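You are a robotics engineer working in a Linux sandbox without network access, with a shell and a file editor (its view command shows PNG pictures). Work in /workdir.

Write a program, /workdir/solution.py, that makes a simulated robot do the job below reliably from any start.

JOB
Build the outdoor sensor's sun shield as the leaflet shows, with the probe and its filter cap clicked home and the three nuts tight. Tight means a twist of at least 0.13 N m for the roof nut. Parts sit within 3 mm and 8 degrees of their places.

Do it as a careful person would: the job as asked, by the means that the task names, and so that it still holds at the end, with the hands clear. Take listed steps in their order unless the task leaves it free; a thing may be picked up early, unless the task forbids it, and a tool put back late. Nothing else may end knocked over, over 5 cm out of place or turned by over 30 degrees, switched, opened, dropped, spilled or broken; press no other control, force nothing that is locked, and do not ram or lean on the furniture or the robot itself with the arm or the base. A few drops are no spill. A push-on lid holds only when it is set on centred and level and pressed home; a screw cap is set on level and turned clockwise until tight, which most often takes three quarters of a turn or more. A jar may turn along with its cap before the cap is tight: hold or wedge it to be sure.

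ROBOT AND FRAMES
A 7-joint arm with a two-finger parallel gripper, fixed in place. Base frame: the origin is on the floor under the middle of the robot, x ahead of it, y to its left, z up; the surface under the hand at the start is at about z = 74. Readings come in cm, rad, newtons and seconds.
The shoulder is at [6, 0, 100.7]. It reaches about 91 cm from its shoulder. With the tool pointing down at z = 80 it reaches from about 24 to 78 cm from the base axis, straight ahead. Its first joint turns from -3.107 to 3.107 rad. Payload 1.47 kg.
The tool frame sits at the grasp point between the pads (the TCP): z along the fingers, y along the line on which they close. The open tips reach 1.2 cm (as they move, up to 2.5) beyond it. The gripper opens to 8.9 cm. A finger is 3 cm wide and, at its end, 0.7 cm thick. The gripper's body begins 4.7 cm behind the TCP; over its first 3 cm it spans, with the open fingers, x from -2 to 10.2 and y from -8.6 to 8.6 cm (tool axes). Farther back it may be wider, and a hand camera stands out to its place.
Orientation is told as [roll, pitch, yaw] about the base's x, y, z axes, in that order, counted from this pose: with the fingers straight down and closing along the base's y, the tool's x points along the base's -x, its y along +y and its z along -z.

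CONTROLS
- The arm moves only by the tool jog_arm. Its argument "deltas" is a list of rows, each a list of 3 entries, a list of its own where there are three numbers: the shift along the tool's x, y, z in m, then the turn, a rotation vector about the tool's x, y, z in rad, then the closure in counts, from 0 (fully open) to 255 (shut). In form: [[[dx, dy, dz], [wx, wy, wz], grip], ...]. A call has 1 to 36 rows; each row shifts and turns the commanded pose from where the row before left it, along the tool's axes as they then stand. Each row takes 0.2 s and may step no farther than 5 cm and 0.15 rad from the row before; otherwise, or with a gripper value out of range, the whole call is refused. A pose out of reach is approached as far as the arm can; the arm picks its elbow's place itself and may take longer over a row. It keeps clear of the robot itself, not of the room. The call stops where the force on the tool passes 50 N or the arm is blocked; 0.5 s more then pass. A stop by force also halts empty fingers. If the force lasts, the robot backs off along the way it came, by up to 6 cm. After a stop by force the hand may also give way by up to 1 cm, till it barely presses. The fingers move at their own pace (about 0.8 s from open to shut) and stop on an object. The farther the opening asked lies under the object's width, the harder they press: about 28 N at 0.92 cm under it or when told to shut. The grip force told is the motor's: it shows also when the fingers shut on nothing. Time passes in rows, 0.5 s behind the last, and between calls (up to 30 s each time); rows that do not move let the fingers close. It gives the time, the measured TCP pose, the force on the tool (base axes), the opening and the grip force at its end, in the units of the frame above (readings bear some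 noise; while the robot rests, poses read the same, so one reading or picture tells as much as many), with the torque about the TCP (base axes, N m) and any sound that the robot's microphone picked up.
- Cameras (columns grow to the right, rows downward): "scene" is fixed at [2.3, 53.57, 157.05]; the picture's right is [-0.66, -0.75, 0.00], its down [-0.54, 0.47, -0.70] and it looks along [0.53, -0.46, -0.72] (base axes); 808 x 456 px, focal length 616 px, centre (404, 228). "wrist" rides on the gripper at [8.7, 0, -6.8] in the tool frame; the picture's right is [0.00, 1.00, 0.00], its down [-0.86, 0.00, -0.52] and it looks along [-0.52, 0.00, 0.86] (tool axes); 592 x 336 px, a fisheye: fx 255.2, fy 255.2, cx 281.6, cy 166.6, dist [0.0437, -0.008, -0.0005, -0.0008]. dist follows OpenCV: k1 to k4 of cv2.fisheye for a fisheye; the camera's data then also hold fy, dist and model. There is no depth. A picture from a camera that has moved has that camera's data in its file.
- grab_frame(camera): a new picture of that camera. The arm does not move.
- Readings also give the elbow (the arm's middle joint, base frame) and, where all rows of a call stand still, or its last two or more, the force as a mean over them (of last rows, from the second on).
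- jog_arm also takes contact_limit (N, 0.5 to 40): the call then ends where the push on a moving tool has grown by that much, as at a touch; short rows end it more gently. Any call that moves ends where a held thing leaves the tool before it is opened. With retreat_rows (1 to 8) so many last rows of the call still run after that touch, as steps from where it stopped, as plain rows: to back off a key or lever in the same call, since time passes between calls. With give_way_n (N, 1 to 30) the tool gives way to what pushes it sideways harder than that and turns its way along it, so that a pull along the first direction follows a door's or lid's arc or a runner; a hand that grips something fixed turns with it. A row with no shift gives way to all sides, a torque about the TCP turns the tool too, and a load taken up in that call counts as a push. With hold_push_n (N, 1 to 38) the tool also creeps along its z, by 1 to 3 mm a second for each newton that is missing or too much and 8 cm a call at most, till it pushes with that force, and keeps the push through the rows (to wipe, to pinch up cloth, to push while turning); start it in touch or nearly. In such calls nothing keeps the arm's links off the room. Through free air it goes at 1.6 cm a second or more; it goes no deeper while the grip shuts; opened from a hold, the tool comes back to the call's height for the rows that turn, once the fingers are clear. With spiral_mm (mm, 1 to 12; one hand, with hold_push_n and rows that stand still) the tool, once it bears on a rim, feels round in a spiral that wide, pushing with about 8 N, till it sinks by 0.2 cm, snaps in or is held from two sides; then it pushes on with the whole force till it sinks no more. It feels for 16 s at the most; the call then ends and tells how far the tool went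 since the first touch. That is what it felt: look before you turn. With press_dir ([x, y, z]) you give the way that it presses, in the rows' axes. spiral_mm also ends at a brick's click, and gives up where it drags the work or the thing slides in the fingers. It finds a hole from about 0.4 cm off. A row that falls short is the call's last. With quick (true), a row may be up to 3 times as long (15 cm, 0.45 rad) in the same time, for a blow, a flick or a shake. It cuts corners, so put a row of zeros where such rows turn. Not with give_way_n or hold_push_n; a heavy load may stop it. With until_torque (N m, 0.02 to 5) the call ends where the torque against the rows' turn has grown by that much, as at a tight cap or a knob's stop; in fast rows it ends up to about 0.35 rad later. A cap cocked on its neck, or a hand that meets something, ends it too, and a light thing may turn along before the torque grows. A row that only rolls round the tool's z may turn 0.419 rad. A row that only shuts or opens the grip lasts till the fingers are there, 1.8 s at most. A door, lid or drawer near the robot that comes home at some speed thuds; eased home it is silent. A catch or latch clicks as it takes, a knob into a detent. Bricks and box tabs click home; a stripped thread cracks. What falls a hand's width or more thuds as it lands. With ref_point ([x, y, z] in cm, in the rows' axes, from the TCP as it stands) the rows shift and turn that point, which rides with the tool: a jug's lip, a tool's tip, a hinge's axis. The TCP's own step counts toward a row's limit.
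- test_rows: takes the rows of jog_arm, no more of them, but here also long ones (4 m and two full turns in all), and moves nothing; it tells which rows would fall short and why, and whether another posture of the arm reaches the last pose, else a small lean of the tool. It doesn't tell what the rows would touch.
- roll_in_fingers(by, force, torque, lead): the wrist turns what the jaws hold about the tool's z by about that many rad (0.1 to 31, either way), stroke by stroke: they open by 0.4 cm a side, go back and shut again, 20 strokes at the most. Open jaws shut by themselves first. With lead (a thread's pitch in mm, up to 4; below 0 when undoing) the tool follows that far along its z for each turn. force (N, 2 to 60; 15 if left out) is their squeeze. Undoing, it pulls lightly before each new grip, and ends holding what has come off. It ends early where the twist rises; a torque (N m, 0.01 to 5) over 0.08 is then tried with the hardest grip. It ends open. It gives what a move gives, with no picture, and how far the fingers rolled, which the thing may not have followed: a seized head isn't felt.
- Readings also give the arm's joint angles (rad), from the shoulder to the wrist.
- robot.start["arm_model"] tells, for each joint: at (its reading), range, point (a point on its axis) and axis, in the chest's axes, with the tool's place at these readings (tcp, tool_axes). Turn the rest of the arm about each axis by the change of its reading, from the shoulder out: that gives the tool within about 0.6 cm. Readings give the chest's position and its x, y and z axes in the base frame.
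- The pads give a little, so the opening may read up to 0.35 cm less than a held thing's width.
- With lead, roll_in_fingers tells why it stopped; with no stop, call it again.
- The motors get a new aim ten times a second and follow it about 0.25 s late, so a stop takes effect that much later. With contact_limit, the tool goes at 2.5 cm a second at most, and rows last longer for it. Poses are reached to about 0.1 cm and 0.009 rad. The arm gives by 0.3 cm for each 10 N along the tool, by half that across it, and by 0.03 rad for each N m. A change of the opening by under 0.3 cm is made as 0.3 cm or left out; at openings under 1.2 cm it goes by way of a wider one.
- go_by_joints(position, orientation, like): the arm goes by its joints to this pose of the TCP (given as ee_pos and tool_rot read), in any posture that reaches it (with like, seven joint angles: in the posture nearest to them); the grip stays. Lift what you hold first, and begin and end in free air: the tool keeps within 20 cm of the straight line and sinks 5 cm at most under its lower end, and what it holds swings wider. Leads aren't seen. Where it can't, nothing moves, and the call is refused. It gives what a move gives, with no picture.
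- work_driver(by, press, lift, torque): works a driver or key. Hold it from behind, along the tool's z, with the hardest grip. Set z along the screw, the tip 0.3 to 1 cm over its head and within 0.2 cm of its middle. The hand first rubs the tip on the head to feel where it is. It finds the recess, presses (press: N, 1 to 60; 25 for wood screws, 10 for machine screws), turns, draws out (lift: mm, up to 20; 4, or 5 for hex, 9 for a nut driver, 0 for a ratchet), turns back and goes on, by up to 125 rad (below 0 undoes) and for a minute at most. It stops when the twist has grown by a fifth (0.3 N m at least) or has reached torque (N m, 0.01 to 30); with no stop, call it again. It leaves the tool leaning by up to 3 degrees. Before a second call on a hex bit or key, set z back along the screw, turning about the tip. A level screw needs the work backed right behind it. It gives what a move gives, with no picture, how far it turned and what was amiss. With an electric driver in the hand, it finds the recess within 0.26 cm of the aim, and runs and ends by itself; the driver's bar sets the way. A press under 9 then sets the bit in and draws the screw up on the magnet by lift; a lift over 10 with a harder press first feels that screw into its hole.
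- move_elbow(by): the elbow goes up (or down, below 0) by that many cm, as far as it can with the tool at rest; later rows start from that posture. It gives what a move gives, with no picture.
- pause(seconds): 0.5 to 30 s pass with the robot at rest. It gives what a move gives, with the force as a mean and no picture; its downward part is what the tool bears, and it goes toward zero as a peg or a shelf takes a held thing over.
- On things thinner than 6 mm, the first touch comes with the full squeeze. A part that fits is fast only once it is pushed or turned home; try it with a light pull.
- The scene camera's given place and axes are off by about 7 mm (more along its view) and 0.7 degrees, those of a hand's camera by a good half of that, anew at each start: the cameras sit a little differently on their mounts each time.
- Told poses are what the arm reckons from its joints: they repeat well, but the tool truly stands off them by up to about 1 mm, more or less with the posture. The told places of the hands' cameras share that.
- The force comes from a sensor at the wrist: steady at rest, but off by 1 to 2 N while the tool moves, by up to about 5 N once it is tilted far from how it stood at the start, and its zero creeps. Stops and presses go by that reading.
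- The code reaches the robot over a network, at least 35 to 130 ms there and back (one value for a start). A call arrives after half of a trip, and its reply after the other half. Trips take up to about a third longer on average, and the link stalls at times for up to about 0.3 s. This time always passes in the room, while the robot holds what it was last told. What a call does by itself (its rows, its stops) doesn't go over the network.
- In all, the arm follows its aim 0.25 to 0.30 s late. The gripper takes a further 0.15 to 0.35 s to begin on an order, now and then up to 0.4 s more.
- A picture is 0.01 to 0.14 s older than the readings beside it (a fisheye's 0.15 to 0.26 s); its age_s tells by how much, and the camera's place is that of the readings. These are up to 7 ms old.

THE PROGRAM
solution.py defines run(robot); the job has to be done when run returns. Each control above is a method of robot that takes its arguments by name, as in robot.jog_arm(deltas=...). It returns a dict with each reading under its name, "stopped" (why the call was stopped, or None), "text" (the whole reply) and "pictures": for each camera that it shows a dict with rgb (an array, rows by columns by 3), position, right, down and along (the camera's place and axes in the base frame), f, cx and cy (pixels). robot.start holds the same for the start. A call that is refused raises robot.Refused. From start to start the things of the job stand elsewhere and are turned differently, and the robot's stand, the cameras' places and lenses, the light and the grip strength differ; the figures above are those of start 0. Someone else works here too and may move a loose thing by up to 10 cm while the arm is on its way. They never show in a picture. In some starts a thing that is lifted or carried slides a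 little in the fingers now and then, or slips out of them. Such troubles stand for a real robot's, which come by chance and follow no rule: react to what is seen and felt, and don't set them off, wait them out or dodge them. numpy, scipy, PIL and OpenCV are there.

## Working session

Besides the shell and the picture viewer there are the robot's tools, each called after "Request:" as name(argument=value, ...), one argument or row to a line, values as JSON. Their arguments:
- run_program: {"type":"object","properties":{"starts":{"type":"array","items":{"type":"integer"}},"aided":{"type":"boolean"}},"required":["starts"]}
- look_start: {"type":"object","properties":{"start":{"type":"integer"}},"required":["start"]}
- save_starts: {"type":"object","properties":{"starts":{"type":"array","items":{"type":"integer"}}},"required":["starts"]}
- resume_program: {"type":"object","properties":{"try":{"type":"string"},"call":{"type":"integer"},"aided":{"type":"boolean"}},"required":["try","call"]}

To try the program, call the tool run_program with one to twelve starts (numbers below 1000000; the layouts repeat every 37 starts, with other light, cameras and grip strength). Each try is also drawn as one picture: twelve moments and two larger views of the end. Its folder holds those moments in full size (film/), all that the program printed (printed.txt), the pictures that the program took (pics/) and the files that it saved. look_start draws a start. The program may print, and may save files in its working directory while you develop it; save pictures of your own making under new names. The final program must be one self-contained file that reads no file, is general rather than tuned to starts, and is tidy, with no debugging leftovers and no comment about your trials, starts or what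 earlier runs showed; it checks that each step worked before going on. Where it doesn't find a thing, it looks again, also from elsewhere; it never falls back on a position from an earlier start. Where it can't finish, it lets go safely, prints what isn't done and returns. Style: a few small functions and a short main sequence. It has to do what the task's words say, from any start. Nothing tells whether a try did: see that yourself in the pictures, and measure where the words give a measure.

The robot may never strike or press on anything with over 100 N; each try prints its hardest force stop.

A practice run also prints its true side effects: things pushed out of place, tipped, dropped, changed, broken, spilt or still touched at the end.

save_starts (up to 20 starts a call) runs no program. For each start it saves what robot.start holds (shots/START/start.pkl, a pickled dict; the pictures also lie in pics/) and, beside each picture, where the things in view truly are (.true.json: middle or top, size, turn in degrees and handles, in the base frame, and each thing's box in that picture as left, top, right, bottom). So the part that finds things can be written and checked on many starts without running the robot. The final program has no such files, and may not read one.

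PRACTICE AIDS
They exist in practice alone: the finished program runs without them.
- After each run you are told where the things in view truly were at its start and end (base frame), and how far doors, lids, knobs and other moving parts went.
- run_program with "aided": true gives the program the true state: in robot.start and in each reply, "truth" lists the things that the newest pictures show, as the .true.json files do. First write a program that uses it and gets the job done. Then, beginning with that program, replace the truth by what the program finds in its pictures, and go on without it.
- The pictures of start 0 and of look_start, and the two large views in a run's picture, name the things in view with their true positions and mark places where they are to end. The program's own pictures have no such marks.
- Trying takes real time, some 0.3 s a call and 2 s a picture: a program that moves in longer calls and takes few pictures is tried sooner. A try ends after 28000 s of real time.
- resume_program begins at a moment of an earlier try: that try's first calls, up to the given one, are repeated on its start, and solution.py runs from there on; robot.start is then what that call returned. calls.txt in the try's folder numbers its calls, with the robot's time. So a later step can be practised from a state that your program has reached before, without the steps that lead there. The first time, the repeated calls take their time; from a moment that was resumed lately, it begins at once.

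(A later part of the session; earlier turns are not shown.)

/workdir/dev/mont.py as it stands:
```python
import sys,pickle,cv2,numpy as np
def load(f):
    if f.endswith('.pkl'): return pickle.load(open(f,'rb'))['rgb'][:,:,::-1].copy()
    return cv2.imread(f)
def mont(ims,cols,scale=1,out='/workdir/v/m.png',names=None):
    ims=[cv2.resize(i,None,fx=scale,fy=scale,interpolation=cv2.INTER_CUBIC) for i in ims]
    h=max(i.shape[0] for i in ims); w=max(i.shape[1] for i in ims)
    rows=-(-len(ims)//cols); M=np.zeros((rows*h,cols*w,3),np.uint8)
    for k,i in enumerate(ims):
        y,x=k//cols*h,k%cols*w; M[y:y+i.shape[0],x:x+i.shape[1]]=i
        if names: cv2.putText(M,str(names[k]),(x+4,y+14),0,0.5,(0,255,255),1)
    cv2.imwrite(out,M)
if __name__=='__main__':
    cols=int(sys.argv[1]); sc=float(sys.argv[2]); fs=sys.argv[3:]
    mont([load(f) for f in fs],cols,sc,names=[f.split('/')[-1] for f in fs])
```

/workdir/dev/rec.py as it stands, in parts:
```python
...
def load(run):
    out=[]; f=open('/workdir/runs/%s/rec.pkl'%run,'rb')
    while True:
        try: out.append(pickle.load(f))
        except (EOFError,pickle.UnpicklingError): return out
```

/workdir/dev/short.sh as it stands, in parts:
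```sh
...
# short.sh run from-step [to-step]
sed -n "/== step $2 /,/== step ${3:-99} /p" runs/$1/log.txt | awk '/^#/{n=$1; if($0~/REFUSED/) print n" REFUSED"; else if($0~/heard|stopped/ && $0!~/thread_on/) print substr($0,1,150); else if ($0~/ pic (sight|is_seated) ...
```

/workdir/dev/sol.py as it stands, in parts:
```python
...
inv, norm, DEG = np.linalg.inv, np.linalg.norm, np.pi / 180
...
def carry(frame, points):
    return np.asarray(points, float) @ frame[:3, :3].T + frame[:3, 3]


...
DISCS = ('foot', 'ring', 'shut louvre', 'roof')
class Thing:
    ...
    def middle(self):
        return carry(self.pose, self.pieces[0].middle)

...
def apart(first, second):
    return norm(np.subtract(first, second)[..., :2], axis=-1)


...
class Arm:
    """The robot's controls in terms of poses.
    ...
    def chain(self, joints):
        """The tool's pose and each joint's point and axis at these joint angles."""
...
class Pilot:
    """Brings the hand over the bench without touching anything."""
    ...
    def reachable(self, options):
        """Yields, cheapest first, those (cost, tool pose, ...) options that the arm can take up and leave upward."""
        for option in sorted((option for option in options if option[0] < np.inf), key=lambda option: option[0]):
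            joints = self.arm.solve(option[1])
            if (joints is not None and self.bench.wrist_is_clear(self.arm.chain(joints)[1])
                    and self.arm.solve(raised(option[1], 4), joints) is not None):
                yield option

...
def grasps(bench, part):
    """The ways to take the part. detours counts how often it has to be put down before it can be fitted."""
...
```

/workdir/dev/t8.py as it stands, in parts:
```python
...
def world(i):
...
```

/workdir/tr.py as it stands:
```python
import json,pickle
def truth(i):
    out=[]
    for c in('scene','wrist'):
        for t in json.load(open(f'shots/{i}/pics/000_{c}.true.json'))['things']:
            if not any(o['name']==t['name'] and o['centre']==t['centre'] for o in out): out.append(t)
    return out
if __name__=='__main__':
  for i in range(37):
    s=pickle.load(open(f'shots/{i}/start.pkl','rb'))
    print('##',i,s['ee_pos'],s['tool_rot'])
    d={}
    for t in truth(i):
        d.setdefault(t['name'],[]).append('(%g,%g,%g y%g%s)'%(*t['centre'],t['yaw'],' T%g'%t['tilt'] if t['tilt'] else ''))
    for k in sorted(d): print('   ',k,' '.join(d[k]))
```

```bash
cd /workdir; for s in 1 9; do sed -n '/== step 12/,$p' runs/017_start$s/log.txt | grep -v '^[a-zA-Z]\|refit' | grep -v 'travel\|creep\|view_of' | cut -c1-190 | sed -E 's/stopped in row/STOP/; s/: the force on.*//; s/<fit_part.*<module>//; s/<fit_part<build(<run)?//' | head -75; done
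```

```text
== step 12 roof cpu 56
   > grasp 0.39 0 False -76.97
#625 jog grip<hover t918 235954 [65.45, -23.74, 90.03] F [0.3, -0.6, 0.1] w 3.19  
#627 pic hover<pick<build<run
   > grasp 0.39 0 False -76.86
#628 jog pick<build<run t923 000009 [66.12, -23.92, 79.83] F [0.1, -0.4, 0.1] w 3.19  
#632 jog grip<pick t927 000023 [66.16, -23.89, 78.87] F [0.1, -0.6, 0.3] w 1.56  
#633 jog pick<build t929 000030 [66.13, -23.95, 80.34] F [0.1, -0.5, -0.7] w 1.56  
#634 jog pick<build t930 000035 [66.18, -23.99, 82.89] F [0.2, -0.6, -0.8] w 1.56  
#635 pic pick<build<run<<module>
   > held False 0.62 [-0.04 -0.   -0.03] 0.25 0.62 [-0.04 -0.   -0.03] 0.28
   > place 0.74 -61.63
#639 pic sight<approach
   > held False 0.54 [-0.    0.05  0.05] 0.02 0.54 [-0.    0.04  0.05] 0.03
   > foot 0.44 [55.78 -3.85 75.01] [ 0.02  0.05 -0.01] [-0.05  0.01 -0.  ]
#643 jog thread_on<fit_part t941 000130 [55.81, -3.87, 93.9] F [0.2, -0.6, -0.6] w 1.56  
   > feel True [ 0.01 -0.01 -0.68] [-0.1 -0.2 -0.3]
#644 jog lower<fit_part t943 000145 [55.78, -3.88, 92.81] F [-0.2, -0.6, 0.9] w 1.56  
#645 jog grip<let_go t944 000258 [55.81, -3.85, 92.71] F [0.3, -0.5, 0.4] w 2.16  
#646 jog is_seated<fit_part t947 000339 [55.74, -3.87, 98.81] F [0.4, -0.7, -0.2] w 2.16  
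#647 pic is_seated
   > foot 0.63 [55.76 -3.89 75.04] [-0.02 -0.04  0.03] [ 0.04 -0.01 -0.71]
   > placed roof 0.51 [ 0.   -0.   -0.01]
   T [('sleeve', [54.1, -6.8, 88.9], 0), ('sleeve', [54.3, -1.2, 88.9], 0), ('sleeve', [59.2, -4.2, 88.9], 0), ('d roof', [55.8, -4.1, 90.2], 0)]
#648 jog run<<module> t948 000345 [55.75, -3.88, 98.78] F [0.3, -0.6, -0.2] w 2.16  
== step 13 nut cpu 57
   > grasp 0.97 0 False 270.0
#656 jog grip<hover t960 000429 [45.87, -11.87, 83.31] F [1.1, -1.5, 0.4] w 3.56  
#660 pic hover<pick<build<run
   > grasp 0.98 0 False 270.0
#661 jog pick<build<run t969 000502 [54.1, -14.41, 79.74] F [0.1, -0.5, -0.5] w 3.56  
#665 jog grip<pick t973 000521 [54.1, -14.43, 78.91] F [-0.1, -0.5, -0.5] w 2.0  
#666 jog pick<build t974 000530 [54.06, -14.41, 80.43] F [-0.2, -0.5, -0.9] w 2.0  
#667 jog pick<build t976 000536 [54.02, -14.45, 82.91] F [0.1, -0.5, -0.8] w 2.0  
#668 pic pick<build<run<<module>
   > held False 0.45 [-0.11 -0.06  0.01] 0.01 0.43 [ 0.03 -0.04  0.07] 1.16
   > place 0.66 -2.56
#672 pic sight<approach
   > held False 0.65 [-0.08  0.1   0.01] 0.01 0.61 [0.13 0.09 0.11] 1.53
   > foot 0.56 [55.75 -3.97 75.01] [-0.01 -0.08 -0.03] [-0.01 -0.1   2.04]
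#678 jog thread_on<fit_part t991 000752 [59.5, -4.06, 94.55] F [-1.8, -1.3, -0.6] w 2.0 STOP 6
   > feel False [-0.14 -0.   -0.15] [-1.9 -1.4 -0.2]
#679 jog has_caught<thread_on<fit_part t993 000906 [59.46, -4.25, 94.56] F [-0.2, 2.0, -0.9] w 2.0  
#680 jog has_caught t994 001022 [59.46, -4.26, 94.57] F [0.3, 3.0, -1.4] w 2.0 STOP 4
#681 jog has_caught t996 001136 [59.46, -4.26, 94.57] F [-0.1, 2.9, -1.3] w 2.0 STOP 4
#682 jog grip<let_go t997 001204 [59.48, -4.39, 94.55] F [0.1, 0.0, -0.5] w 2.53  
#683 jog tighten t999 001211 [58.91, -3.96, 94.62] F [0.1, -0.7, -0.3] w 2.53  
#684 rol tighten t1050 003105 [59.15, -4.11, 94.45] F [0.2, -0.8, 0.0] w 3.12  {'fingers rolled': '13.998', 'strokes': '6'}
   > roll time: 1050.0
#685 rol tighten t1110 004303 [59.19, -4.06, 94.25] F [0.1, -0.8, 0.0] w 3.12  {'fingers rolled': '13.998', 'strokes': '6'}
   > roll time: 1109.8
#686 rol tighten t1147 005259 [59.16, -4.15, 94.11] F [0.1, -0.8, 0.2] w 3.08 the twist at the wrist rose to the torque asked for {'fingers rolled': '8.011', 'str
   > roll time: 1147.1
#687 jog is_seated<fit_part t1150 005313 [59.19, -4.09, 100.14] F [0.2, -0.9, 0.1] w 2.55  
#688 pic is_seated
   > foot 0.62 [55.77 -3.89 75.03] [0.03 0.08 0.01] [-0.02  0.13 -1.19]
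   > placed nut 0.8 [ 0.04 -0.01  0.01]
   T [('d foot', [55.9, -4.0, 82.9], 0), ('of nut', [59.1, -4.1, 91.3], 0)]
#689 jog run<<module> t1151 005321 [59.18, -4.08, 100.1] F [0.1, -0.9, 0.2] w 2.55  
== step 14 nut cpu 62
   > grasp 0.73 0 False -60.0
#696 jog grip<hover t1166 005430 [51.0, -16.43, 83.26] F [0.4, -1.8, -0.2] w 3.56  
#700 pic hover<pick<build<run
   > grasp 0.75 0 False -60.0
#701 jog pick<build<run t1179 005537 [59.23, -14.29, 79.8] F [0.0, -0.8, -0.3] w 3.56  
#707 jog grip<pick t1185 005607 [59.22, -14.31, 78.9] F [-0.6, -0.8, 0.1] w 2.05  
#708 jog pick<build t1186 005617 [59.19, -14.31, 80.41] F [-0.2, -0.8, -0.5] w 2.05  
#709 jog pick<build t1187 005624 [59.21, -14.28, 82.89] F [-0.2, -0.8, -0.7] w 2.05  
#710 pic pick<build<run<<module>
   > held False 0.4 [-0.15 -0.01  0.01] 0.01 0.41 [ 0.09 -0.    0.14] 1.35
   > place 0.77 -61.8
#714 pic sight<approach
   > held False 0.65 [ 0.04  0.   -0.  ] 0.01 0.65 [0.2  0.01 0.06] 1.62
   > foot 0.75 [55.75 -3.82 75.08] [-0.03  0.07  0.05] [ 0.04 -0.01 -0.47]
#720 jog thread_on<fit_part t1204 005842 [54.49, -1.37, 94.56] F [0.0, -0.7, 0.0] w 2.0 STOP 6
== step 12 roof cpu 84
   > grasp 0.38 0 False -77.13
#804 jog grip<hover t1140 002517 [66.88, -29.68, 89.95] F [-0.3, -0.4, 0.5] w 3.15  
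#806 pic hover<pick<build<run
   > grasp 0.38 0 False -76.76
#807 jog pick<build<run t1144 002533 [67.5, -29.81, 79.57] F [-0.1, -0.6, 0.6] w 3.15  
#813 jog grip<pick t1150 002552 [67.5, -29.81, 78.65] F [-0.1, -0.9, 0.5] w 1.56  
#814 jog pick<build t1151 002558 [67.48, -29.8, 80.1] F [0.2, -0.5, -0.1] w 1.56  
#815 jog pick<build t1152 002601 [67.48, -29.82, 82.67] F [-0.2, -0.4, -0.3] w 1.56  
#816 pic pick<build<run<<module>
   > held False 0.59 [0.03 0.03 0.03] 0.27 0.59 [0.02 0.03 0.03] 0.29
   > place 0.71 -60.6
#819 pic sight<approach
   > held False 0.55 [ 0.02 -0.05  0.01] 0.26 0.55 [ 0.02 -0.05  0.01] 0.28
   > foot 0.39 [57.01 -9.85 75.01] [0.02 0.14 0.07] [ 0.01 -0.06  0.  ]
#825 jog thread_on<fit_part t1164 002653 [57.01, -9.79, 93.88] F [0.1, -0.5, 0.1] w 1.56  
   > feel True [ 0.04  0.04 -0.71] [ 0.3 -0.2  0.5]
#826 jog lower<fit_part t1166 002658 [57.03, -9.82, 92.84] F [-0.2, -0.6, -0.4] w 1.56  
#827 jog grip<let_go t1167 002708 [57.03, -9.82, 92.86] F [-0.3, -0.6, 0.1] w 2.17  
#828 jog is_seated<fit_part t1170 002717 [57.02, -9.83, 98.9] F [0.3, 0.0, 0.7] w 2.17  
#829 pic is_seated
   > foot 0.64 [57.04 -9.98 74.92] [ 0.03 -0.13 -0.09] [0.03 0.03 0.54]
   > placed roof 0.49 [ 0.01  0.01 -0.07]
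   T [('sleeve', [55.4, -7.1, 88.9], 0), ('sleeve', [60.3, -10.0, 88.9], 0), ('sleeve', [55.3, -12.8, 88.9], 180), ('d roof', [57.1, -10.0, 90.2], 0)]
#830 jog run<<module> t1171 002721 [57.03, -9.86, 98.9] F [0.0, -0.1, 0.2] w 2.17  
== step 13 nut cpu 85
   > grasp 0.97 0 False 270.0
#837 jog grip<hover t1183 002803 [47.27, -16.92, 83.29] F [-0.2, -0.8, 0.9] w 3.55  
#840 pic hover<pick<build<run
   > grasp 0.98 0 False 270.0
#841 jog pick<build<run t1189 002825 [55.47, -20.48, 79.77] F [0.0, -0.8, 0.5] w 3.55  
#847 jog grip<pick t1195 002844 [55.48, -20.5, 78.89] F [-0.4, -0.4, 0.6] w 1.99  
#848 jog pick<build t1197 002852 [55.44, -20.47, 80.43] F [-0.3, -0.2, 0.4] w 1.99  
#849 jog pick<build t1198 002857 [55.41, -20.49, 82.85] F [0.1, -0.2, 0.1] w 1.99  
#850 pic pick<build<run<<module>
   > held False 0.42 [-0.06  0.04  0.  ] 0.01 0.43 [-0.13  0.02 -0.07] 1.4
   > place 0.66 -14.85
#854 pic sight<approach
   > held False 0.61 [ 0.04 -0.07 -0.01] 0.01 0.62 [-0.01 -0.07 -0.07] 1.22
   > foot 0.53 [57.11 -9.96 74.94] [0.07 0.02 0.02] [-0.03  0.   -0.96]
#860 jog thread_on<fit_part t1213 003035 [60.87, -10.09, 94.54] F [0.0, -0.2, 0.7] w 1.99 STOP 6
   > feel False [ 0.01  0.04 -0.11] [0.6 0.1 0.4]
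#861 jog has_caught<thread_on<fit_part t1214 003115 [60.76, -10.38, 94.52] F [-0.5, 1.4, 0.8] w 1.99  
#862 jog has_caught t1216 003147 [60.76, -10.38, 94.52] F [-0.1, 0.6, 0.0] w 1.99 STOP 4
#863 jog has_caught t1217 003231 [60.76, -10.38, 94.52] F [0.0, -0.1, 0.0] w 1.99 STOP 5
#864 jog grip<let_go t1219 003246 [60.76, -10.38, 94.52] F [-0.1, -0.5, 0.9] w 2.53  
#865 jog tighten t1221 003251 [60.25, -10.03, 94.59] F [0.2, -0.4, 0.5] w 2.53  
#866 rol tighten t1271 004503 [60.31, -9.94, 94.34] F [-0.2, -0.8, 0.6] w 3.12  {'fingers rolled': '13.998', 'strokes': '6'}
   > roll time: 1271.1
#867 rol tighten t1331 005924 [60.34, -9.98, 94.21] F [-0.2, -0.3, 0.4] w 3.12  {'fingers rolled': '13.998', 'strokes': '6'}
   > roll time: 1330.8
#868 rol tighten t1369 011028 [60.28, -10.02, 94.07] F [-0.1, -0.4, 0.4] w 3.08 the twist at the wrist rose to the torque asked for {'fingers rolled': '8.011', 's
   > roll time: 1368.6
#869 jog is_seated<fit_part t1372 011043 [60.25, -9.99, 100.08] F [-0.7, -0.4, 0.3] w 2.56  
#870 pic is_seated
   > foot 0.54 [57.12 -9.9  74.9 ] [ 0.01  0.06 -0.04] [ 0.01 -0.02 -0.07]
   > placed nut 0.86 [ 0.01 -0.    0.08]
   T [('d foot', [57.1, -10.0, 82.9], 0), ('of nut', [60.3, -10.0, 91.3], 0)]
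#871 jog run<<module> t1373 011050 [60.26, -9.98, 100.06] F [-0.6, -0.5, 0.3] w 2.56  
== step 14 nut cpu 89
   > grasp 0.72 0 False -60.0
#878 jog grip<hover t1387 011212 [52.17, -21.67, 83.31] F [-0.4, -1.0, 0.5] w 3.55  
#882 pic hover<pick<build<run
   > grasp 0.73 0 False -60.0
#883 jog pick<build<run t1400 011317 [60.83, -20.32, 79.75] F [-0.5, -0.4, 0.3] w 3.55  
#889 jog grip<pick t1407 011348 [60.82, -20.33, 78.88] F [-0.3, -0.6, 0.3] w 2.03  
#890 jog pick<build t1408 011358 [60.8, -20.28, 80.42] F [-0.7, -0.3, 0.1] w 2.03  
#891 jog pick<build t1409 011404 [60.74, -20.3, 82.87] F [-0.6, -0.6, 0.1] w 2.03  
#892 pic pick<build<run<<module>
   > held False 0.4 [ 0.03  0.02 -0.  ] 0.01 0.41 [-0.02  0.01 -0.04] 0.1
   > place 0.76 -61.04
#896 pic sight<approach
   > held False 0.61 [-0.   -0.03 -0.  ] 0.01 0.6 [-0.08 -0.02 -0.07] 0.79
   > foot 0.69 [57.05 -9.92 74.91] [-0.06 -0.02  0.02] [ 0.01  0.01 -0.38]
#902 jog thread_on<fit_part t1422 011655 [55.72, -7.54, 94.55] F [-3.3, -0.9, 1.7] w 1.99 STOP 5
```

```bash
cd /workdir; cat > dev/t20.py <<'EOF'
from h import *
out=[]
np.set_printoptions(precision=1)
for run in sorted(glob.glob('/workdir/runs/017*')):
    run=run.split('/')[-1]; R=load(run); last=None; r=types.SimpleNamespace(start=R[0][2]); arm=Arm(r)
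    for n,(a,k,o) in enumerate(R[:430]):
        if a=='go_by_joints':
            j0=np.array(last['joint angles']); j1=np.array(k['like']); T=arm.chain(j1)[0]
            if isinstance(o,str) or np.arcsin(T[2,0])>50*DEG and last['width']<1.7:
                C=[arm.chain(j) for j in np.linspace(j0,j1,25)]
                # camera to forearm
                d=min(norm(carry(c[0],(10.2,0,-8))-np.linspace(c[1][3],c[1][4],12),axis=-1).min() for c in C)
                got='' if isinstance(o,str) else 'got %.2f'%np.abs(np.array(o['joint angles'])-j1).max()
                f=lambda j:' '.join('%4.1f'%x for x in j)
                out.append('%s %-3s %4d  %s -> %s cam %2.0f z %3.0f %3.0f %s'%('REF' if isinstance(o,str) else 'ok ',run[9:],n,f(j0),f(j1),d,last['ee_pos'][2],T[2,3],got))
        if not isinstance(o,str) and 'ee_pos' in o: last=o
print('\n'.join(sorted(out,key=lambda s:(s[:3],float(s.split()[15])))))
print(arm.limits.T, arm.points, arm.axes, arm.zero)
EOF
python3 dev/t20.py
```

```text
REF 16   267  -0.5  0.9 -0.1  1.2 -0.4  1.4 -0.9 -> -1.3  0.0  0.1  2.4 -1.1 -0.5  0.8 cam 23 z  82 102 
REF 16   192  -0.4  0.6 -0.1  1.6 -0.5  1.0 -1.2 -> -1.3  0.0  0.0  2.4 -1.0 -0.5  0.7 cam 22 z  85 102 
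REF 16   229  -0.5  0.9 -0.1  1.2 -0.4  1.3 -1.0 -> -1.3  0.0  0.0  2.4 -1.0 -0.5  0.7 cam 23 z  82 102 
REF 17   210  -0.2  1.1  0.1  0.7  0.1  1.8  0.4 ->  0.2  0.6 -0.1  1.2 -0.8  1.9  2.1 cam 18 z  82 103 
REF 17   243  -0.2  1.2  0.1  0.6  0.1  1.9  0.4 ->  0.2  0.6 -0.1  1.2 -0.8  1.9  2.1 cam 18 z  82 103 
REF 17   278  -0.2  1.2  0.1  0.6  0.1  1.9  0.4 ->  0.2  0.6 -0.1  1.2 -0.8  1.9  2.1 cam 18 z  82 103 
REF 17   313  -0.2  1.2  0.0  0.5  0.2  1.9  0.4 ->  0.2  0.7 -0.1  1.3 -0.8  1.8  2.2 cam 18 z  85  99 
REF 17   346  -0.2  1.3  0.1  0.4  0.1  2.0  0.4 ->  0.2  0.7 -0.1  1.3 -0.8  1.8  2.2 cam 18 z  85  99 
REF 18    39  -0.5  0.4  0.1  2.0  1.8  0.6 -2.3 ->  0.3  0.7 -0.1  1.1 -0.8  2.0  2.1 cam 18 z  90 107 
REF 7     41  -1.5  0.8  1.2  1.9 -0.5  0.0 -0.3 ->  0.1  0.9 -0.2  0.8 -0.8  2.0  1.9 cam 19 z 102 107 
REF 9    111  -0.4  1.2  0.3  0.6  0.7  1.9 -2.1 ->  0.3  0.7 -0.2  1.0 -0.8  2.1  2.0 cam 18 z  92 110 
REF 1    149  -0.0  1.1  0.1  0.6  0.2  1.9  0.5 ->  0.4  0.7 -0.1  1.1 -0.7  2.1  2.3 cam 17 z  85 102 
REF 15    39  -0.8  0.4  0.2  2.2 -0.9 -0.6  0.4 ->  0.3  0.7 -0.1  1.2 -0.7  1.9  2.2 cam 18 z  94 100 
REF 15    73   0.1  1.1 -0.0  0.7 -0.2  1.8 -0.4 -> -0.4 -0.1 -0.1  2.7 -0.7 -0.6  0.4 cam 24 z  82  99 
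REF 16   231  -0.5  0.8 -0.1  0.9 -0.4  1.7 -1.1 -> -0.5  1.2 -0.2  0.5 -0.7  2.1  2.0 cam 18 z  97  96 
REF 27    40  -1.2  0.7  0.7  1.9 -1.0 -0.3  0.3 ->  0.2  0.9 -0.2  0.9 -0.7  1.9  2.1 cam 19 z  94 100 
REF 8     40  -0.9  0.5  0.3  2.1 -0.9 -0.6  0.4 ->  0.2  0.7 -0.1  1.3 -0.7  1.9  2.2 cam 18 z  93 100 
REF 9     37  -0.8  0.4  0.2  2.2 -0.9 -0.6  0.4 ->  0.3  0.7 -0.1  1.2 -0.7  1.9  2.2 cam 18 z  94 100 
REF 1    221   0.2  0.5 -0.1  1.8 -0.6  0.8 -1.5 -> -0.2 -0.2 -0.1  2.8 -0.5 -0.5  0.3 cam 21 z  88  99 
REF 16   194  -0.4  0.5 -0.1  1.5 -0.5  1.1 -1.3 -> -0.5  1.2 -0.4  0.4 -0.5  2.1  1.9 cam 18 z  91  99 
REF 29   155  -0.1  0.8 -0.1  1.3 -0.5  1.2 -1.0 -> -0.2 -0.1 -0.0  2.6 -0.5 -0.4  0.4 cam 23 z  82 102 
REF 1    147  -0.0  1.1  0.1  0.7  0.2  1.8  0.5 -> -0.2 -0.2 -0.1  2.8 -0.4 -0.5  0.2 cam 24 z  82  99 
REF 27    41  -1.2  0.7  0.7  1.9 -1.0 -0.3  0.3 -> -0.2  1.0 -0.1  0.8 -0.3  1.7 -0.8 cam 23 z  94  90 
REF 9    112  -0.4  1.2  0.3  0.6  0.7  1.9 -2.1 ->  0.1  1.3 -0.0  0.5 -0.2  1.8 -0.4 cam 19 z  92  80 
REF 15    38  -0.8  0.4  0.2  2.2 -0.9 -0.6  0.4 ->  1.1 -0.4 -1.3  2.8  0.1 -0.5 -0.5 cam 24 z  94  97 
REF 18    37  -0.5  0.5  0.1  2.0  1.9  0.6 -2.5 ->  1.2 -0.4 -1.4  2.8  0.1 -0.5 -0.6 cam 18 z  84  97 
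REF 18    74  -0.2  1.0 -0.1  1.0 -0.3  1.6 -0.7 ->  1.1 -0.4 -1.4  2.8  0.1 -0.5 -0.6 cam 24 z  82  96 
REF 9     36  -0.8  0.4  0.2  2.2 -0.9 -0.6  0.4 ->  1.1 -0.4 -1.4  2.8  0.1 -0.5 -0.6 cam 24 z  94  97 
REF 8     38  -0.8  0.5  0.2  2.2 -0.8 -0.6  0.3 ->  0.7 -0.5 -0.9  2.7  0.4 -0.3 -0.8 cam 24 z  90 103 
REF 9    109  -0.4  1.3  0.2  0.6  0.6  1.8 -2.2 ->  1.4 -0.7 -1.4  2.7  0.5 -0.7 -1.0 cam 18 z  82  95 
REF 8    155  -0.1  1.1 -0.0  0.8  0.2  1.7  0.4 ->  1.3 -0.8 -1.3  2.7  0.7 -0.6 -1.2 cam 22 z  82  96 
REF 17   209  -0.2  1.1  0.1  0.7  0.1  1.8  0.4 ->  1.3 -1.0 -1.3  2.6  0.9 -0.7 -1.7 cam 21 z  82  96 
REF 17   242  -0.2  1.2  0.1  0.6  0.1  1.9  0.4 ->  1.3 -1.0 -1.3  2.6  0.9 -0.7 -1.7 cam 21 z  82  96 
REF 17   277  -0.2  1.2  0.1  0.6  0.1  1.9  0.4 ->  1.3 -1.0 -1.3  2.6  0.9 -0.7 -1.7 cam 21 z  82  96 
REF 17   311  -0.2  1.2  0.0  0.6  0.2  1.8  0.4 ->  1.3 -1.0 -1.3  2.6  0.9 -0.6 -1.6 cam 21 z  82  96 
REF 17   344  -0.2  1.2  0.1  0.6  0.1  1.8  0.4 ->  1.3 -1.0 -1.3  2.6  0.9 -0.7 -1.7 cam 21 z  82  96 
REF 7     39  -1.5  0.8  1.1  1.9 -0.6 -0.1 -0.3 -> -0.4 -0.1  0.0  2.2  1.5  0.3 -1.7 cam 20 z  99 107 
REF 27    38  -0.9  0.8  0.4  1.9 -0.8 -0.5  0.1 -> -0.2 -0.1  0.0  2.3  1.8  0.2 -2.0 cam 20 z  84 103 
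REF 27    42  -1.2  0.7  0.7  1.9 -1.0 -0.3  0.3 -> -0.7  0.7  1.1  1.5  2.2 -0.9  0.6 cam 23 z  94  95 
ok  16    70  -1.6  0.6  0.4  2.0 -0.9 -0.4  0.4 -> -1.2  0.1  0.0  2.4 -0.8 -0.5  0.5 cam 24 z  94 100 got 0.02
ok  1    222   0.2  0.5 -0.1  1.8 -0.6  0.8 -1.5 ->  0.4  0.7 -0.1  1.2 -0.7  2.0  2.3 cam 17 z  88  99 got 0.06
ok  15    75   0.1  1.1 -0.0  0.6 -0.2  1.9 -0.4 ->  0.3  0.7 -0.1  1.1 -0.7  2.0  2.2 cam 17 z  85 102 got 0.02
ok  16   269  -0.5  0.8 -0.1  1.0 -0.4  1.6 -1.0 -> -0.5  1.1 -0.2  0.6 -0.7  2.1  2.0 cam 18 z  92  99 got 0.08
ok  16   396  -0.9  0.7  0.1  1.1  0.4  1.5  1.2 -> -1.3  0.1  0.1  2.5 -0.7 -0.5  0.4 cam 22 z  97  99 got 0.07
ok  18    76  -0.2  0.9 -0.1  0.9 -0.3  1.7 -0.7 ->  0.3  0.7 -0.1  1.2 -0.7  2.0  2.2 cam 18 z  88 102 got 0.07
ok  18   173  -0.4  1.0  0.1  1.1  0.4  1.3  1.1 -> -0.5 -0.0 -0.0  2.7 -0.7 -0.7  0.3 cam 23 z  82  96 got 0.09
ok  29   157  -0.1  0.7 -0.1  0.9 -0.4  1.7 -1.2 ->  0.3  1.2 -0.2  0.5 -0.7  2.1  2.1 cam 17 z 103  96 got 0.08
ok  8    157  -0.1  1.0  0.0  0.8  0.2  1.8  0.4 ->  0.3  0.7 -0.1  1.2 -0.7  2.0  2.2 cam 18 z  85 103 got 0.06
ok  1     38  -0.6  0.3  0.1  2.4 -0.6 -0.6  0.3 -> -0.2 -0.2 -0.1  2.8 -0.5 -0.5  0.3 cam 24 z  94 100 got 0.02
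ok  29    45  -0.6  0.5  0.2  2.1 -0.7 -0.5  0.3 -> -0.2 -0.0  0.0  2.6 -0.4 -0.5  0.3 cam 24 z  94 100 got 0.20
ok  0     38  -0.4  0.3  0.1  2.4 -0.5 -0.6  0.2 ->  0.0 -0.2  0.0  2.8  0.0 -0.5 -0.0 cam 24 z  94 100 got 0.01
ok  9     72   0.1  1.0  0.0  1.0  0.0  1.7  0.1 ->  1.2 -0.5 -1.4  2.8  0.2 -0.6 -0.6 cam 24 z  82  96 got 0.04
ok  8     73  -0.2  0.9  0.1  1.2  0.3  1.5  0.8 ->  1.2 -0.6 -1.4  2.8  0.3 -0.6 -0.8 cam 23 z  82  96 got 0.07
ok  1    150  -0.0  1.1  0.1  0.6  0.2  1.9  0.5 -> -0.5  0.9  0.1  0.8  0.6  2.2 -2.3 cam 15 z  85 102 got 0.00
ok  17    38   0.1  1.0 -0.3  1.1 -0.8  1.4  2.1 ->  1.2 -0.8 -1.3  2.6  0.6 -0.5 -1.3 cam 19 z  84  97 got 0.09
ok  17   146  -0.0  0.9 -0.0  1.2 -0.0  1.6 -0.0 ->  1.2 -0.8 -1.4  2.7  0.6 -0.5 -1.3 cam 22 z  82  96 got 0.08
ok  9    147   0.6  0.8 -0.1  1.3 -0.4  1.3 -0.9 ->  1.3 -0.8 -1.3  2.7  0.7 -0.6 -1.3 cam 22 z  82  96 got 0.08
ok  17   422  -0.2  1.1  0.1  0.7  0.1  1.8  0.4 ->  1.3 -1.0 -1.3  2.6  0.9 -0.7 -1.7 cam 21 z  82  96 got 0.11
ok  7     76   0.4  0.7 -0.1  1.5 -0.5  1.2 -1.0 -> -0.4  0.0 -0.0  2.3  2.0  0.4 -2.3 cam 18 z  82  96 got 0.13
ok  7    282   0.2  0.6 -0.1  1.6 -0.6  1.0 -1.1 -> -0.3  0.0 -0.0  2.2  2.1  0.2 -2.2 cam 19 z  82  99 got 0.08
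[[-2.9 -1.9 -2.9  0.1 -2.9 -1.5 -2.9]
 [ 2.9  1.9  2.9  3.   2.9  3.   2.9]] [[  6.    0.  100.7]
 [  6.    0.  100.7]
 [  5.7 -14.2 126.3]
 [ 10.2 -11.8 127.7]
 [ 38.4   8.9 125.9]
 [ 38.4   8.9 125.9]
 [ 44.1  14.  116.2]] [[ 0.   0.   1. ]
 [-1.   0.   0. ]
 [-0.  -0.5  0.9]
 [-0.5  0.7  0.4]
 [ 0.7  0.6 -0.3]
 [-0.7  0.7 -0. ]
 [-0.  -0.  -1. ]] [ 1.5 -0.5 -1.   2.1 -0.4  1.3 -2.4]
```

```bash
cd /workdir; grep -n "left the tool\|slipped" runs/0*/log.txt | cut -c1-200; grep -c "held True" runs/017*/log.txt; grep "held True" runs/017*/log.txt | cut -c1-200
```

```text
runs/009_start18/log.txt:5:#5  t 11.2 [59.05, -13.42, 98.0] off[-3.35, 3.42, -0.09] F [0.0, -0.3, 0.2] Mz 0.04 w 0.0 21.3 stopped in row 8: the held thing left the tool; the commanded pose is now t {'
runs/017_start9/log.txt:618:#469 jog put_down<build<run t686 234017 [63.22, 18.29, 79.98] F [-0.1, 0.1, 0.1] w 1.2 stopped in row 4: the held thing left the tool; the commanded pose is  
runs/017_start9/log.txt:684:#517 go_ travel<put_down<build<run t742 234404 [67.76, -43.74, 83.2] F [0.2, -0.2, 0.5] w 0.0 the held thing left the tool; the commanded pose is now the measured o 
runs/017_start9/log.txt:685:   !! shut louvre: it slipped out of the fingers; looking again
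runs/017_start0/log.txt:1
runs/017_start1/log.txt:0
runs/017_start15/log.txt:1
runs/017_start16/log.txt:1
runs/017_start17/log.txt:0
runs/017_start18/log.txt:0
runs/017_start27/log.txt:0
runs/017_start29/log.txt:0
runs/017_start33/log.txt:0
runs/017_start7/log.txt:0
runs/017_start8/log.txt:0
runs/017_start9/log.txt:3
runs/017_start0/log.txt:   > held True 0.36 [-0.   -0.04 -0.  ] 0.02 0.52 [-0.62 -0.02 -0.68] 11.85
runs/017_start15/log.txt:   > held True 0.29 [0.01 0.05 0.  ] 0.0 0.49 [-0.43  0.01  0.37] 5.45
runs/017_start16/log.txt:   > held True 0.44 [ 0.04 -0.05  0.  ] 0.0 0.65 [-0.37 -0.02  0.29] 5.12
runs/017_start9/log.txt:   > held True 0.42 [ 0.07 -0.09 -0.  ] 0.0 0.59 [ 0.23 -0.    0.4 ] 26.07
runs/017_start9/log.txt:   > held True 0.34 [-0.03 -0.1   0.03] 0.0 0.63 [ 0.03 -0.    0.18] 1.25
runs/017_start9/log.txt:   > held True 0.1 [-0.   -0.1   0.04] 0.0 0.69 [-0.01 -0.    0.12] 0.28
```

```bash
cd /workdir; for s in 0 1 15 16 17 18 27 29 33 7 8 9; do echo "== $s: $(grep '!!' runs/017_start$s/log.txt | sed -E 's/ +!! //; s/; looking again//' | uniq -c | tr -s ' ' | tr '\n' ';' | cut -c1-700)"; done; ls runs/017_start9 | head -30; cat runs/017_start9/printed.txt | head
```

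```text
== 0:  1 probe: it is not in its place;
== 1:  1 probe: it is not in its place;
== 15:  1 probe: it cannot be brought to its place;
== 16:  1 probe: it does not keep still; 1 probe: it is not in its place; 2 probe: it cannot be brought to its place; 1 ring: it is not in its place; 1 ring: it does not go on;
== 17:  1 probe: it is not in its place; 5 cap: it cannot be brought to its place; 1 cap: it is not where it was; 1 ring: it is not in its place; 2 ring: the foot is not where it was; 1 ring: it does not go on; 1 ring: the foot is not where it was; 1 ring: it is not in its place; 3 ring: the foot is not where it was;
== 18:  1 probe: it cannot be brought to its place; 1 ring: it does not go on; 2 ring: it is not in its place; 3 ring: it does not go on; 1 ring: it is not in its place;
== 27:  1 probe: it cannot be brought to its place;
== 29:  1 probe: it is not in its place;
== 33:  1 probe: it cannot be brought to its place;
== 7:  1 probe: it cannot be brought to its place; 1 probe: it is not in its place; 2 probe: there is no way to it; 1 probe: the fingers cannot get at it; 1 probe: there is no way to it; 1 probe: it is not where it was; 1 probe: it is not in its place;
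== 8:  1 probe: it cannot be brought to its place; 1 ring: it does not go on; 2 ring: it is not in its place;
== 9:  1 probe: it cannot be brought to its place; 1 cap: it cannot be brought to its place; 1 ring: it does not go on; 1 shut louvre: it slipped out of the fingers; 1 sleeve: it does not go on;
calls.txt
film
film.png
log.txt
pics
printed.txt
rec.pkl
solution.py
state00_c16_t41.2.pkl
state01_c90_t156.3.pkl
state02_c171_t276.9.pkl
state03_c202_t319.9.pkl
state04_c232_t362.3.pkl
state05_c367_t550.7.pkl
state06_c408_t607.8.pkl
state07_c450_t665.1.pkl
state08_c499_t723.5.pkl
state09_c586_t839.8.pkl
state10_c627_t898.7.pkl
state11_c769_t1095.2.pkl
state12_c800_t1134.9.pkl
state13_c829_t1170.9.pkl
state14_c870_t1372.7.pkl
probe: it cannot be brought to its place; looking again
cap: it cannot be brought to its place; looking again
ring: it does not go on; looking again
shut louvre: it slipped out of the fingers; looking again
sleeve: it does not go on; looking again
TimeoutError: wall clock guard
```

```bash
cd /workdir; sed -n '600,640p;672,690p' runs/017_start9/log.txt | cut -c1-190; grep -n "held True" -B3 -A3 runs/017_start1[56]/log.txt | cut -c1-190
```

```text
   > grasp 3.72 1 False 18.95
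#455 jog grip<hover t670 233918 [69.58, 23.76, 88.98] F [-0.3, -0.1, -0.1] w 6.4  
#456 go_ travel<hover<pick<build t671 233922 [74.99, 25.74, 82.78] F [0.3, -0.7, 0.1] w 6.4  
#457 pic hover<pick<build<run
   > refit ring [74.69 25.69 76.13] 0.79 -0.77
   > grasp 3.72 1 False 18.98
#458 jog pick<build<run t673 233930 [74.97, 25.75, 80.04] F [0.0, -0.1, 0.7] w 6.4  
#459 jog creep<pick<build t674 233933 [74.86, 25.86, 79.66] F [-0.2, -0.3, 0.2] w 6.4  
#460 jog creep<pick<build t675 233936 [74.95, 25.76, 79.37] F [-0.4, -0.5, 0.7] w 6.4  
#461 jog creep<pick<build t676 233939 [74.95, 25.73, 79.11] F [-0.5, -0.1, 0.6] w 6.4  
#462 jog creep<pick<build t677 233941 [74.95, 25.74, 79.13] F [0.0, 0.0, 0.5] w 6.4  
#463 jog creep<pick<build t678 233943 [74.93, 25.85, 79.14] F [0.0, -0.4, 0.6] w 6.4  
#464 jog grip<pick t680 233951 [74.93, 25.78, 79.16] F [0.0, -0.3, 0.6] w 4.88  
#465 jog pick<build t681 233957 [74.89, 25.8, 80.67] F [-0.2, -0.1, 0.0] w 4.88  
#466 jog pick<build t682 234001 [74.86, 25.81, 83.12] F [-0.1, 0.0, -0.1] w 4.88  
#467 pic pick<build<run<<module>
   > held False 0.76 [-0.09 -0.05  0.06] 0.4 0.77 [-0.09 -0.04  0.08] 0.52
#468 go_ travel<put_down<build<run t684 234011 [63.19, 18.27, 81.35] F [0.0, -0.2, 0.2] w 4.88  
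#469 jog put_down<build<run t686 234017 [63.22, 18.29, 79.98] F [-0.1, 0.1, 0.1] w 1.2 stopped in row 4: the held thing left the tool; the commanded pose is  
#470 jog grip<put_down t688 234022 [63.23, 18.29, 80.02] F [-0.2, -0.3, 0.5] w 6.04  
#471 jog put_down<build t688 234025 [63.24, 18.26, 83.06] F [0.0, 0.1, 0.2] w 6.04  
#472 go_ travel<view_of<find<hover t690 234029 [62.18, 17.96, 90.13] F [0.1, -0.6, 0.5] w 6.04  
#473 pic view_of<find<hover<pick
   > refit ring [63.05 18.15 76.29] 0.83 -0.94
   > grasp 0.32 0 False -21.94
#474 jog grip<hover t691 234035 [62.2, 17.92, 90.1] F [-0.3, -0.2, 0.2] w 6.44  
#475 go_ travel<hover<pick<build t693 234040 [62.31, 18.42, 82.43] F [-0.1, -0.3, 0.0] w 6.44  
#476 pic hover<pick<build<run
   > refit ring [62.94 18.22 76.25] 0.8 -0.8
   > grasp 0.32 0 False -21.97
#477 jog pick<build<run t695 234047 [62.23, 18.48, 79.9] F [-0.1, -0.2, 0.6] w 6.44  
#478 jog creep<pick<build t696 234050 [62.16, 18.61, 79.36] F [0.0, -0.1, -0.1] w 6.44  
#479 jog creep<pick<build t697 234052 [62.22, 18.48, 79.18] F [0.1, 0.0, 0.6] w 6.44  
#480 jog creep<pick<build t698 234055 [62.22, 18.48, 78.95] F [-0.1, -0.3, 0.3] w 6.44  
#481 jog creep<pick<build t698 234057 [62.19, 18.51, 78.94] F [-0.4, -0.3, 0.2] w 6.44  
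#482 jog grip<pick t700 234104 [62.2, 18.52, 78.96] F [-0.3, -0.4, 0.0] w 4.88  
#483 jog pick<build t702 234110 [62.18, 18.52, 80.43] F [-0.3, 0.1, -0.1] w 4.88  
#484 jog pick<build t703 234114 [62.24, 18.56, 82.89] F [-0.2, -0.4, -0.7] w 4.88  
#485 pic pick<build<run<<module>
   > held False 0.74 [-0.03 -0.04 -0.04] 0.06 0.74 [-0.03 -0.04 -0.04] 0.03
#486 jog travel<approach t704 234120 [62.18, 18.57, 85.91] F [-0.2, 0.0, -0.7] w 4.88  
   > grasp 3.82 1 False -32.84
#507 jog pick<build<run t732 234327 [67.76, -43.73, 80.17] F [-0.1, -0.3, 0.7] w 6.48  
#508 jog creep<pick<build t734 234330 [67.75, -43.76, 79.73] F [-0.3, -0.1, 0.3] w 6.48  
#509 jog creep<pick<build t734 234333 [67.74, -43.73, 79.51] F [-0.4, -0.6, 0.3] w 6.48  
#510 jog creep<pick<build t735 234335 [67.77, -43.63, 79.19] F [-0.1, -0.1, -0.4] w 6.48  
#511 jog creep<pick<build t736 234338 [67.75, -43.77, 79.4] F [-0.1, -0.1, 0.3] w 6.48  
#512 jog creep<pick<build t737 234341 [67.75, -43.74, 79.21] F [-0.6, -0.1, 0.3] w 6.48  
#513 jog grip<pick t739 234348 [67.76, -43.74, 79.24] F [-0.7, 0.0, 0.1] w 4.85  
#514 jog pick<build t740 234354 [67.7, -43.73, 80.69] F [0.0, -0.5, -0.1] w 4.85  
#515 jog pick<build t741 234358 [67.77, -43.74, 83.24] F [-0.2, -0.3, 0.1] w 4.08  
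#516 pic pick<build<run<<module>
   > held False 0.09 [ 0.04 -0.04 -0.01] 0.3 0.11 [ 0.1  -0.09 -0.24] 4.73
#517 go_ travel<put_down<build<run t742 234404 [67.76, -43.74, 83.2] F [0.2, -0.2, 0.5] w 0.0 the held thing left the tool; the commanded pose is now the measured o 
   !! shut louvre: it slipped out of the fingers; looking again
#518 go_ travel<view_of<overview<take_stock t744 234411 [59.86, -12.78, 105.57] F [-0.5, -0.2, 0.5] w 0.0  
#519 pic view_of<overview<take_stock<build
#520 go_ travel<view_of<overview<take_stock t746 234420 [59.21, 3.35, 103.64] F [-0.4, -0.2, 0.4] w 0.0  
#521 pic view_of<overview<take_stock<build
#522 go_ travel<view_of<overview<take_stock t750 234434 [55.54, 0.87, 98.05] F [-0.2, -0.2, 0.4] w 0.0  
runs/017_start15/log.txt-418-#315 jog pick<build t457 232226 [62.98, 19.91, 79.06] F [0.3, 0.5, -0.5] w 1.56  
runs/017_start15/log.txt-419-#316 jog pick<build t458 232230 [62.93, 19.92, 81.56] F [0.7, 0.4, -0.6] w 1.56  
runs/017_start15/log.txt-420-#317 pic pick<build<run<<module>
runs/017_start15/log.txt:421:   > held True 0.29 [0.01 0.05 0.  ] 0.0 0.49 [-0.43  0.01  0.37] 5.45
runs/017_start15/log.txt-422-Traceback (most recent call last):
runs/017_start15/log.txt-423-  File "/workdir/dev/main.py", line 25, in run
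runs/017_start15/log.txt-424-    job.build(*step)
--
runs/017_start16/log.txt-417-#339 jog pick<build t521 232709 [52.38, -39.55, 79.14] F [-0.2, -0.2, -0.2] w 1.56  
runs/017_start16/log.txt-418-#340 jog pick<build t522 232713 [52.41, -39.6, 81.65] F [-0.1, -0.4, -0.2] w 1.56  
runs/017_start16/log.txt-419-#341 pic pick<build<run<<module>
runs/017_start16/log.txt:420:   > held True 0.44 [ 0.04 -0.05  0.  ] 0.0 0.65 [-0.37 -0.02  0.29] 5.12
runs/017_start16/log.txt-421-#342 go_ travel<put_down<build<run t527 232738 [51.57, -41.16, 82.82] F [-0.2, -0.1, 0.1] w 1.56  
runs/017_start16/log.txt-422-#343 jog travel<put_down<build t529 232747 [51.49, -41.13, 79.78] F [-0.2, -0.3, 0.1] w 1.56  
runs/017_start16/log.txt-423-#344 jog put_down<build<run t530 232754 [51.51, -41.16, 78.19] F [-0.1, -0.2, 0.0] w 1.56  
```

```bash
cd /workdir; grep -E "> grasp [0-9.]+ 1 " runs/01[1-7]*/log.txt | cut -c1-100; cat > dev/t21.py <<'EOF'
from h import *
from t8 import world
c=collections.Counter()
for i in range(37):
    arm,b=world(i); P=Pilot(arm,b); o=[]
    for t in b.loose:
        if t.kind in DISCS and apart(t.middle,0)>70:
            g=next(P.reachable(grasps(b,t)),None)
            if g.detours: o.append('%s r%.1f lean%.0f'%(t.kind[:2],apart(t.middle,0),np.arcsin(g.tool[2,0])/DEG))
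    print(i,b.built[0].middle[:2].round(0),*o,end=' | ')
EOF
python3 dev/t21.py
```

```text
runs/017_start9/log.txt:   > grasp 3.72 1 False 18.95
runs/017_start9/log.txt:   > grasp 3.72 1 False 18.98
runs/017_start9/log.txt:   > grasp 3.82 1 False -32.86
runs/017_start9/log.txt:   > grasp 3.82 1 False -32.84
runs/017_start9/log.txt:   > grasp 3.82 1 False -32.95
runs/017_start9/log.txt:   > grasp 3.83 1 False -32.96
0 [57.  0.] sh r83.9 lean25 | 1 [56. -4.] | 2 [ 57. -10.] sh r80.4 lean15 | 3 [57. -5.] | 4 [ 57. -10.] sh r80.4 lean15 | 5 [61. -3.] sh r89.7 lean35 | 6 [62. -5.] sh r82.2 lean15 | 7 [ 61. -20.] ri r78.7 lean15 sh r89.1 lean35 ro r81.7 lean15 | 8 [ 57. -11.] sh r81.1 lean15 | 9 [ 57. -10.] ri r79.1 lean15 sh r80.4 lean15 | 10 [ 57. -10.] sh r80.4 lean15 | 11 [ 61. -10.] sh r83.3 lean15 | 12 [ 61. -10.] ri r83.3 lean15 sh r84.6 lean25 ro r78.1 lean15 | 13 [ 57. -10.] sh r88.6 lean35 | 14 [57. 10.] ri r80.4 lean15 | 15 [ 57. -10.] ri r80.8 lean15 sh r80.4 lean15 | 16 [ 40. -48.] sh r82.2 lean25 ro r76.6 lean15 | 17 [ 57. -15.] sh r90.4 lean45 | 18 [ 57. -10.] sh r80.4 lean15 | 19 [ 62. -15.] sh r87.3 lean35 ro r80.5 lean15 | 20 [57. -5.] | 21 [ 57. -15.] sh r83.2 lean25 | 22 [62. -5.] sh r82.2 lean15 | 23 [57.  0.] sh r82.7 lean15 | 24 [ 57. -10.] sh r80.4 lean15 | 25 [ 57. -20.] sh r86.3 lean25 ro r78.5 lean15 | 26 [ 57. -10.] sh r88.9 lean35 | 27 [ 62. -15.] ri r84.6 lean25 sh r87.3 lean35 ro r80.5 lean15 | 28 [61. -6.] sh r89.8 lean35 | 29 [62. -5.] ri r86.6 lean25 sh r82.2 lean15 | 30 [62. -5.] sh r82.2 lean15 | 31 [ 57. -10.] sh r80.4 lean15 | 32 [ 57. -10.] sh r86.6 lean25 | 33 [ 62. -15.] sh r87.3 lean35 ro r80.5 lean15 | 34 [56. -4.] ri r82.5 lean15 | 35 [ 57. -10.] sh r80.4 lean15 | 36 [62. -5.] sh r82.2 lean15 | 
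```

```bash
cd /workdir; sed -n '690,745p' runs/017_start9/log.txt | grep -v view_of | cut -c1-150; cat dev/crop.py; python3 - <<'EOF'
import sys; sys.path.insert(0,'dev')
from h import *
R=load('017_start9')
for n in (457,467,473,506,516,537,546):
    if R[n][0]=='grab_frame': print(n,[(t['name'],t['centre'],t['tilt']) for t in R[n][2]['truth'] if 'louvre' in t['name'] and apart(t['centre'],(57,-10,0))>20])
EOF
```

```text
   > refit shut louvre [ 67.45 -43.72  76.16] 0.81 -0.96
   > grasp 3.82 1 False -32.95
#530 jog grip<hover t766 234532 [62.89, -40.68, 88.94] F [-0.4, -0.1, 0.4] w 6.44  
#531 go_ travel<hover<pick<build t768 234537 [67.76, -43.89, 82.72] F [-0.4, -0.1, 0.2] w 6.48  
#532 pic hover<pick<build<run
   > refit shut louvre [ 67.41 -43.71  76.06] 0.66 -0.92
   > grasp 3.83 1 False -32.96
#533 jog pick<build<run t770 234544 [67.63, -43.85, 79.99] F [0.0, -0.3, 0.5] w 6.48  
#534 jog creep<pick<build t771 234547 [67.65, -43.86, 79.58] F [-0.1, -0.2, 0.7] w 6.48  
#535 jog creep<pick<build t772 234551 [67.63, -43.84, 79.23] F [0.1, -0.1, 0.4] w 6.44  
#536 jog creep<pick<build t773 234553 [67.63, -43.84, 79.04] F [-0.2, -0.4, 0.3] w 6.44  
#537 jog grip<pick t775 234600 [67.66, -43.82, 79.13] F [-0.4, -0.2, 0.3] w 4.85  
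#538 jog pick<build t776 234607 [67.62, -43.9, 80.56] F [-0.2, 0.1, -0.5] w 4.85  
#539 jog pick<build t777 234611 [67.62, -43.79, 83.03] F [-0.5, 0.0, -0.3] w 4.85  
#540 pic pick<build<run<<module>
   > held False 0.6 [-0.05 -0.07  0.14] 0.3 0.61 [-0.04 -0.07  0.15] 0.3
#541 go_ travel<put_down<build<run t780 234625 [55.23, -35.68, 81.25] F [-0.3, -0.8, 0.1] w 4.85  
#542 jog put_down<build<run t781 234630 [55.27, -35.73, 79.63] F [0.1, -0.2, 0.1] w 4.85  
#543 jog put_down<build t783 234636 [55.23, -35.71, 79.2] F [0.1, -0.1, -0.1] w 4.85  
#544 jog grip<put_down t784 234641 [55.24, -35.71, 79.2] F [0.0, -0.2, 0.5] w 6.04  
#545 jog put_down<build t785 234643 [55.24, -35.7, 82.13] F [-0.4, -0.1, 0.3] w 6.04  
   > refit shut louvre [ 55.05 -35.81  76.23] 0.81 -0.95
   > grasp 0.4 0 False 21.31
#548 jog grip<hover t789 234656 [54.43, -35.47, 90.02] F [-0.2, -0.2, 0.3] w 6.44  
#549 go_ travel<hover<pick<build t791 234703 [54.34, -36.11, 82.4] F [-0.2, 0.0, 0.5] w 6.44  
#550 pic hover<pick<build<run
   > refit shut louvre [ 55.03 -35.86  76.27] 0.72 -0.9
   > grasp 0.4 0 False 21.04
#551 jog pick<build<run t793 234711 [54.27, -36.21, 79.79] F [-0.2, -0.3, -0.1] w 6.44  
#552 jog creep<pick<build t794 234714 [54.39, -36.13, 79.55] F [0.0, 0.0, 0.3] w 6.44  
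#553 jog creep<pick<build t795 234717 [54.25, -36.14, 79.19] F [-0.1, -0.3, 0.4] w 6.44  
#554 jog creep<pick<build t796 234720 [54.3, -36.16, 78.95] F [0.0, -0.3, 0.5] w 6.44  
#555 jog grip<pick t798 234727 [54.31, -36.15, 78.91] F [-0.4, -0.1, 0.5] w 4.88  
#556 jog pick<build t800 234733 [54.25, -36.13, 80.44] F [-0.3, 0.4, -0.4] w 4.88  
#557 jog pick<build t800 234737 [54.23, -36.16, 82.93] F [-0.5, 0.1, 0.0] w 4.88  
#558 pic pick<build<run<<module>
   > held False 0.68 [ 0.06 -0.06 -0.08] 0.07 0.68 [ 0.06 -0.06 -0.08] 0.1
#559 jog travel<approach t802 234746 [54.27, -36.17, 85.88] F [-0.5, -0.2, -0.5] w 4.88  
#560 go_ travel<approach<fit_part<build t805 234758 [56.68, -9.32, 101.93] F [-0.1, -0.4, -0.3] w 4.88  
#561 jog travel<approach<fit_part t808 234810 [56.71, -9.31, 95.83] F [-0.4, -0.1, 0.0] w 4.88  
   > place 0.69 -60.6
#562 pic sight<approach<fit_part<build
   > held False 0.68 [-0.08  0.02  0.07] 0.13 0.68 [-0.08  0.01  0.07] 0.19
   > foot 0.36 [56.97 -9.96 75.  ] [0.04 0.08 0.14] [ 0.04 -0.11  0.  ]
#563 jog creep<thread_on<fit_part t809 234815 [56.58, -9.36, 95.65] F [-0.1, 0.0, -0.2] w 4.88  
#564 jog creep<thread_on<fit_part t810 234820 [56.56, -9.27, 95.28] F [-0.4, 0.2, 0.0] w 4.88  
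"""crop.py run scale x y w h cols n1 n2 ... : montage of recorded wrist pictures"""
import sys,cv2,numpy as np
sys.path.insert(0,'/workdir/dev')
from rec import load
R=load(sys.argv[1]); s=float(sys.argv[2]); x,y,w,h,c=map(int,sys.argv[3:8]); ims=[]
for n in map(int,sys.argv[8:]):
    im=cv2.resize(np.uint8(R[n][2]['pictures']['wrist']['rgb'])[y:y+h,x:x+w,::-1],None,fx=s,fy=s,interpolation=cv2.INTER_CUBIC)
    cv2.putText(im,str(n),(4,16),0,.55,(0,255,255),1); ims.append(im)
ims+=[ims[0]*0]*(-len(ims)%c); cv2.imwrite('/workdir/v/m.png',np.vstack([np.hstack(ims[k:k+c]) for k in range(0,len(ims),c)]))
457 [('louvre ring', [74.8, 25.7, 76.2], 0), ('shut louvre', [67.5, -43.7, 76.2], 0)]
467 [('louvre ring', [74.7, 25.7, 80.2], 0), ('shut louvre', [67.5, -43.7, 76.2], 0)]
473 [('louvre ring', [63.1, 18.2, 76.2], 0), ('shut louvre', [67.5, -43.7, 76.2], 0)]
506 [('shut louvre', [67.5, -43.7, 76.2], 0)]
516 [('shut louvre', [67.4, -43.8, 76.2], 0)]
```

```bash
cd /workdir; python3 dev/crop.py 017_start9 1.3 110 20 360 316 2 467 516 540 558
```

```text
(no output)
```

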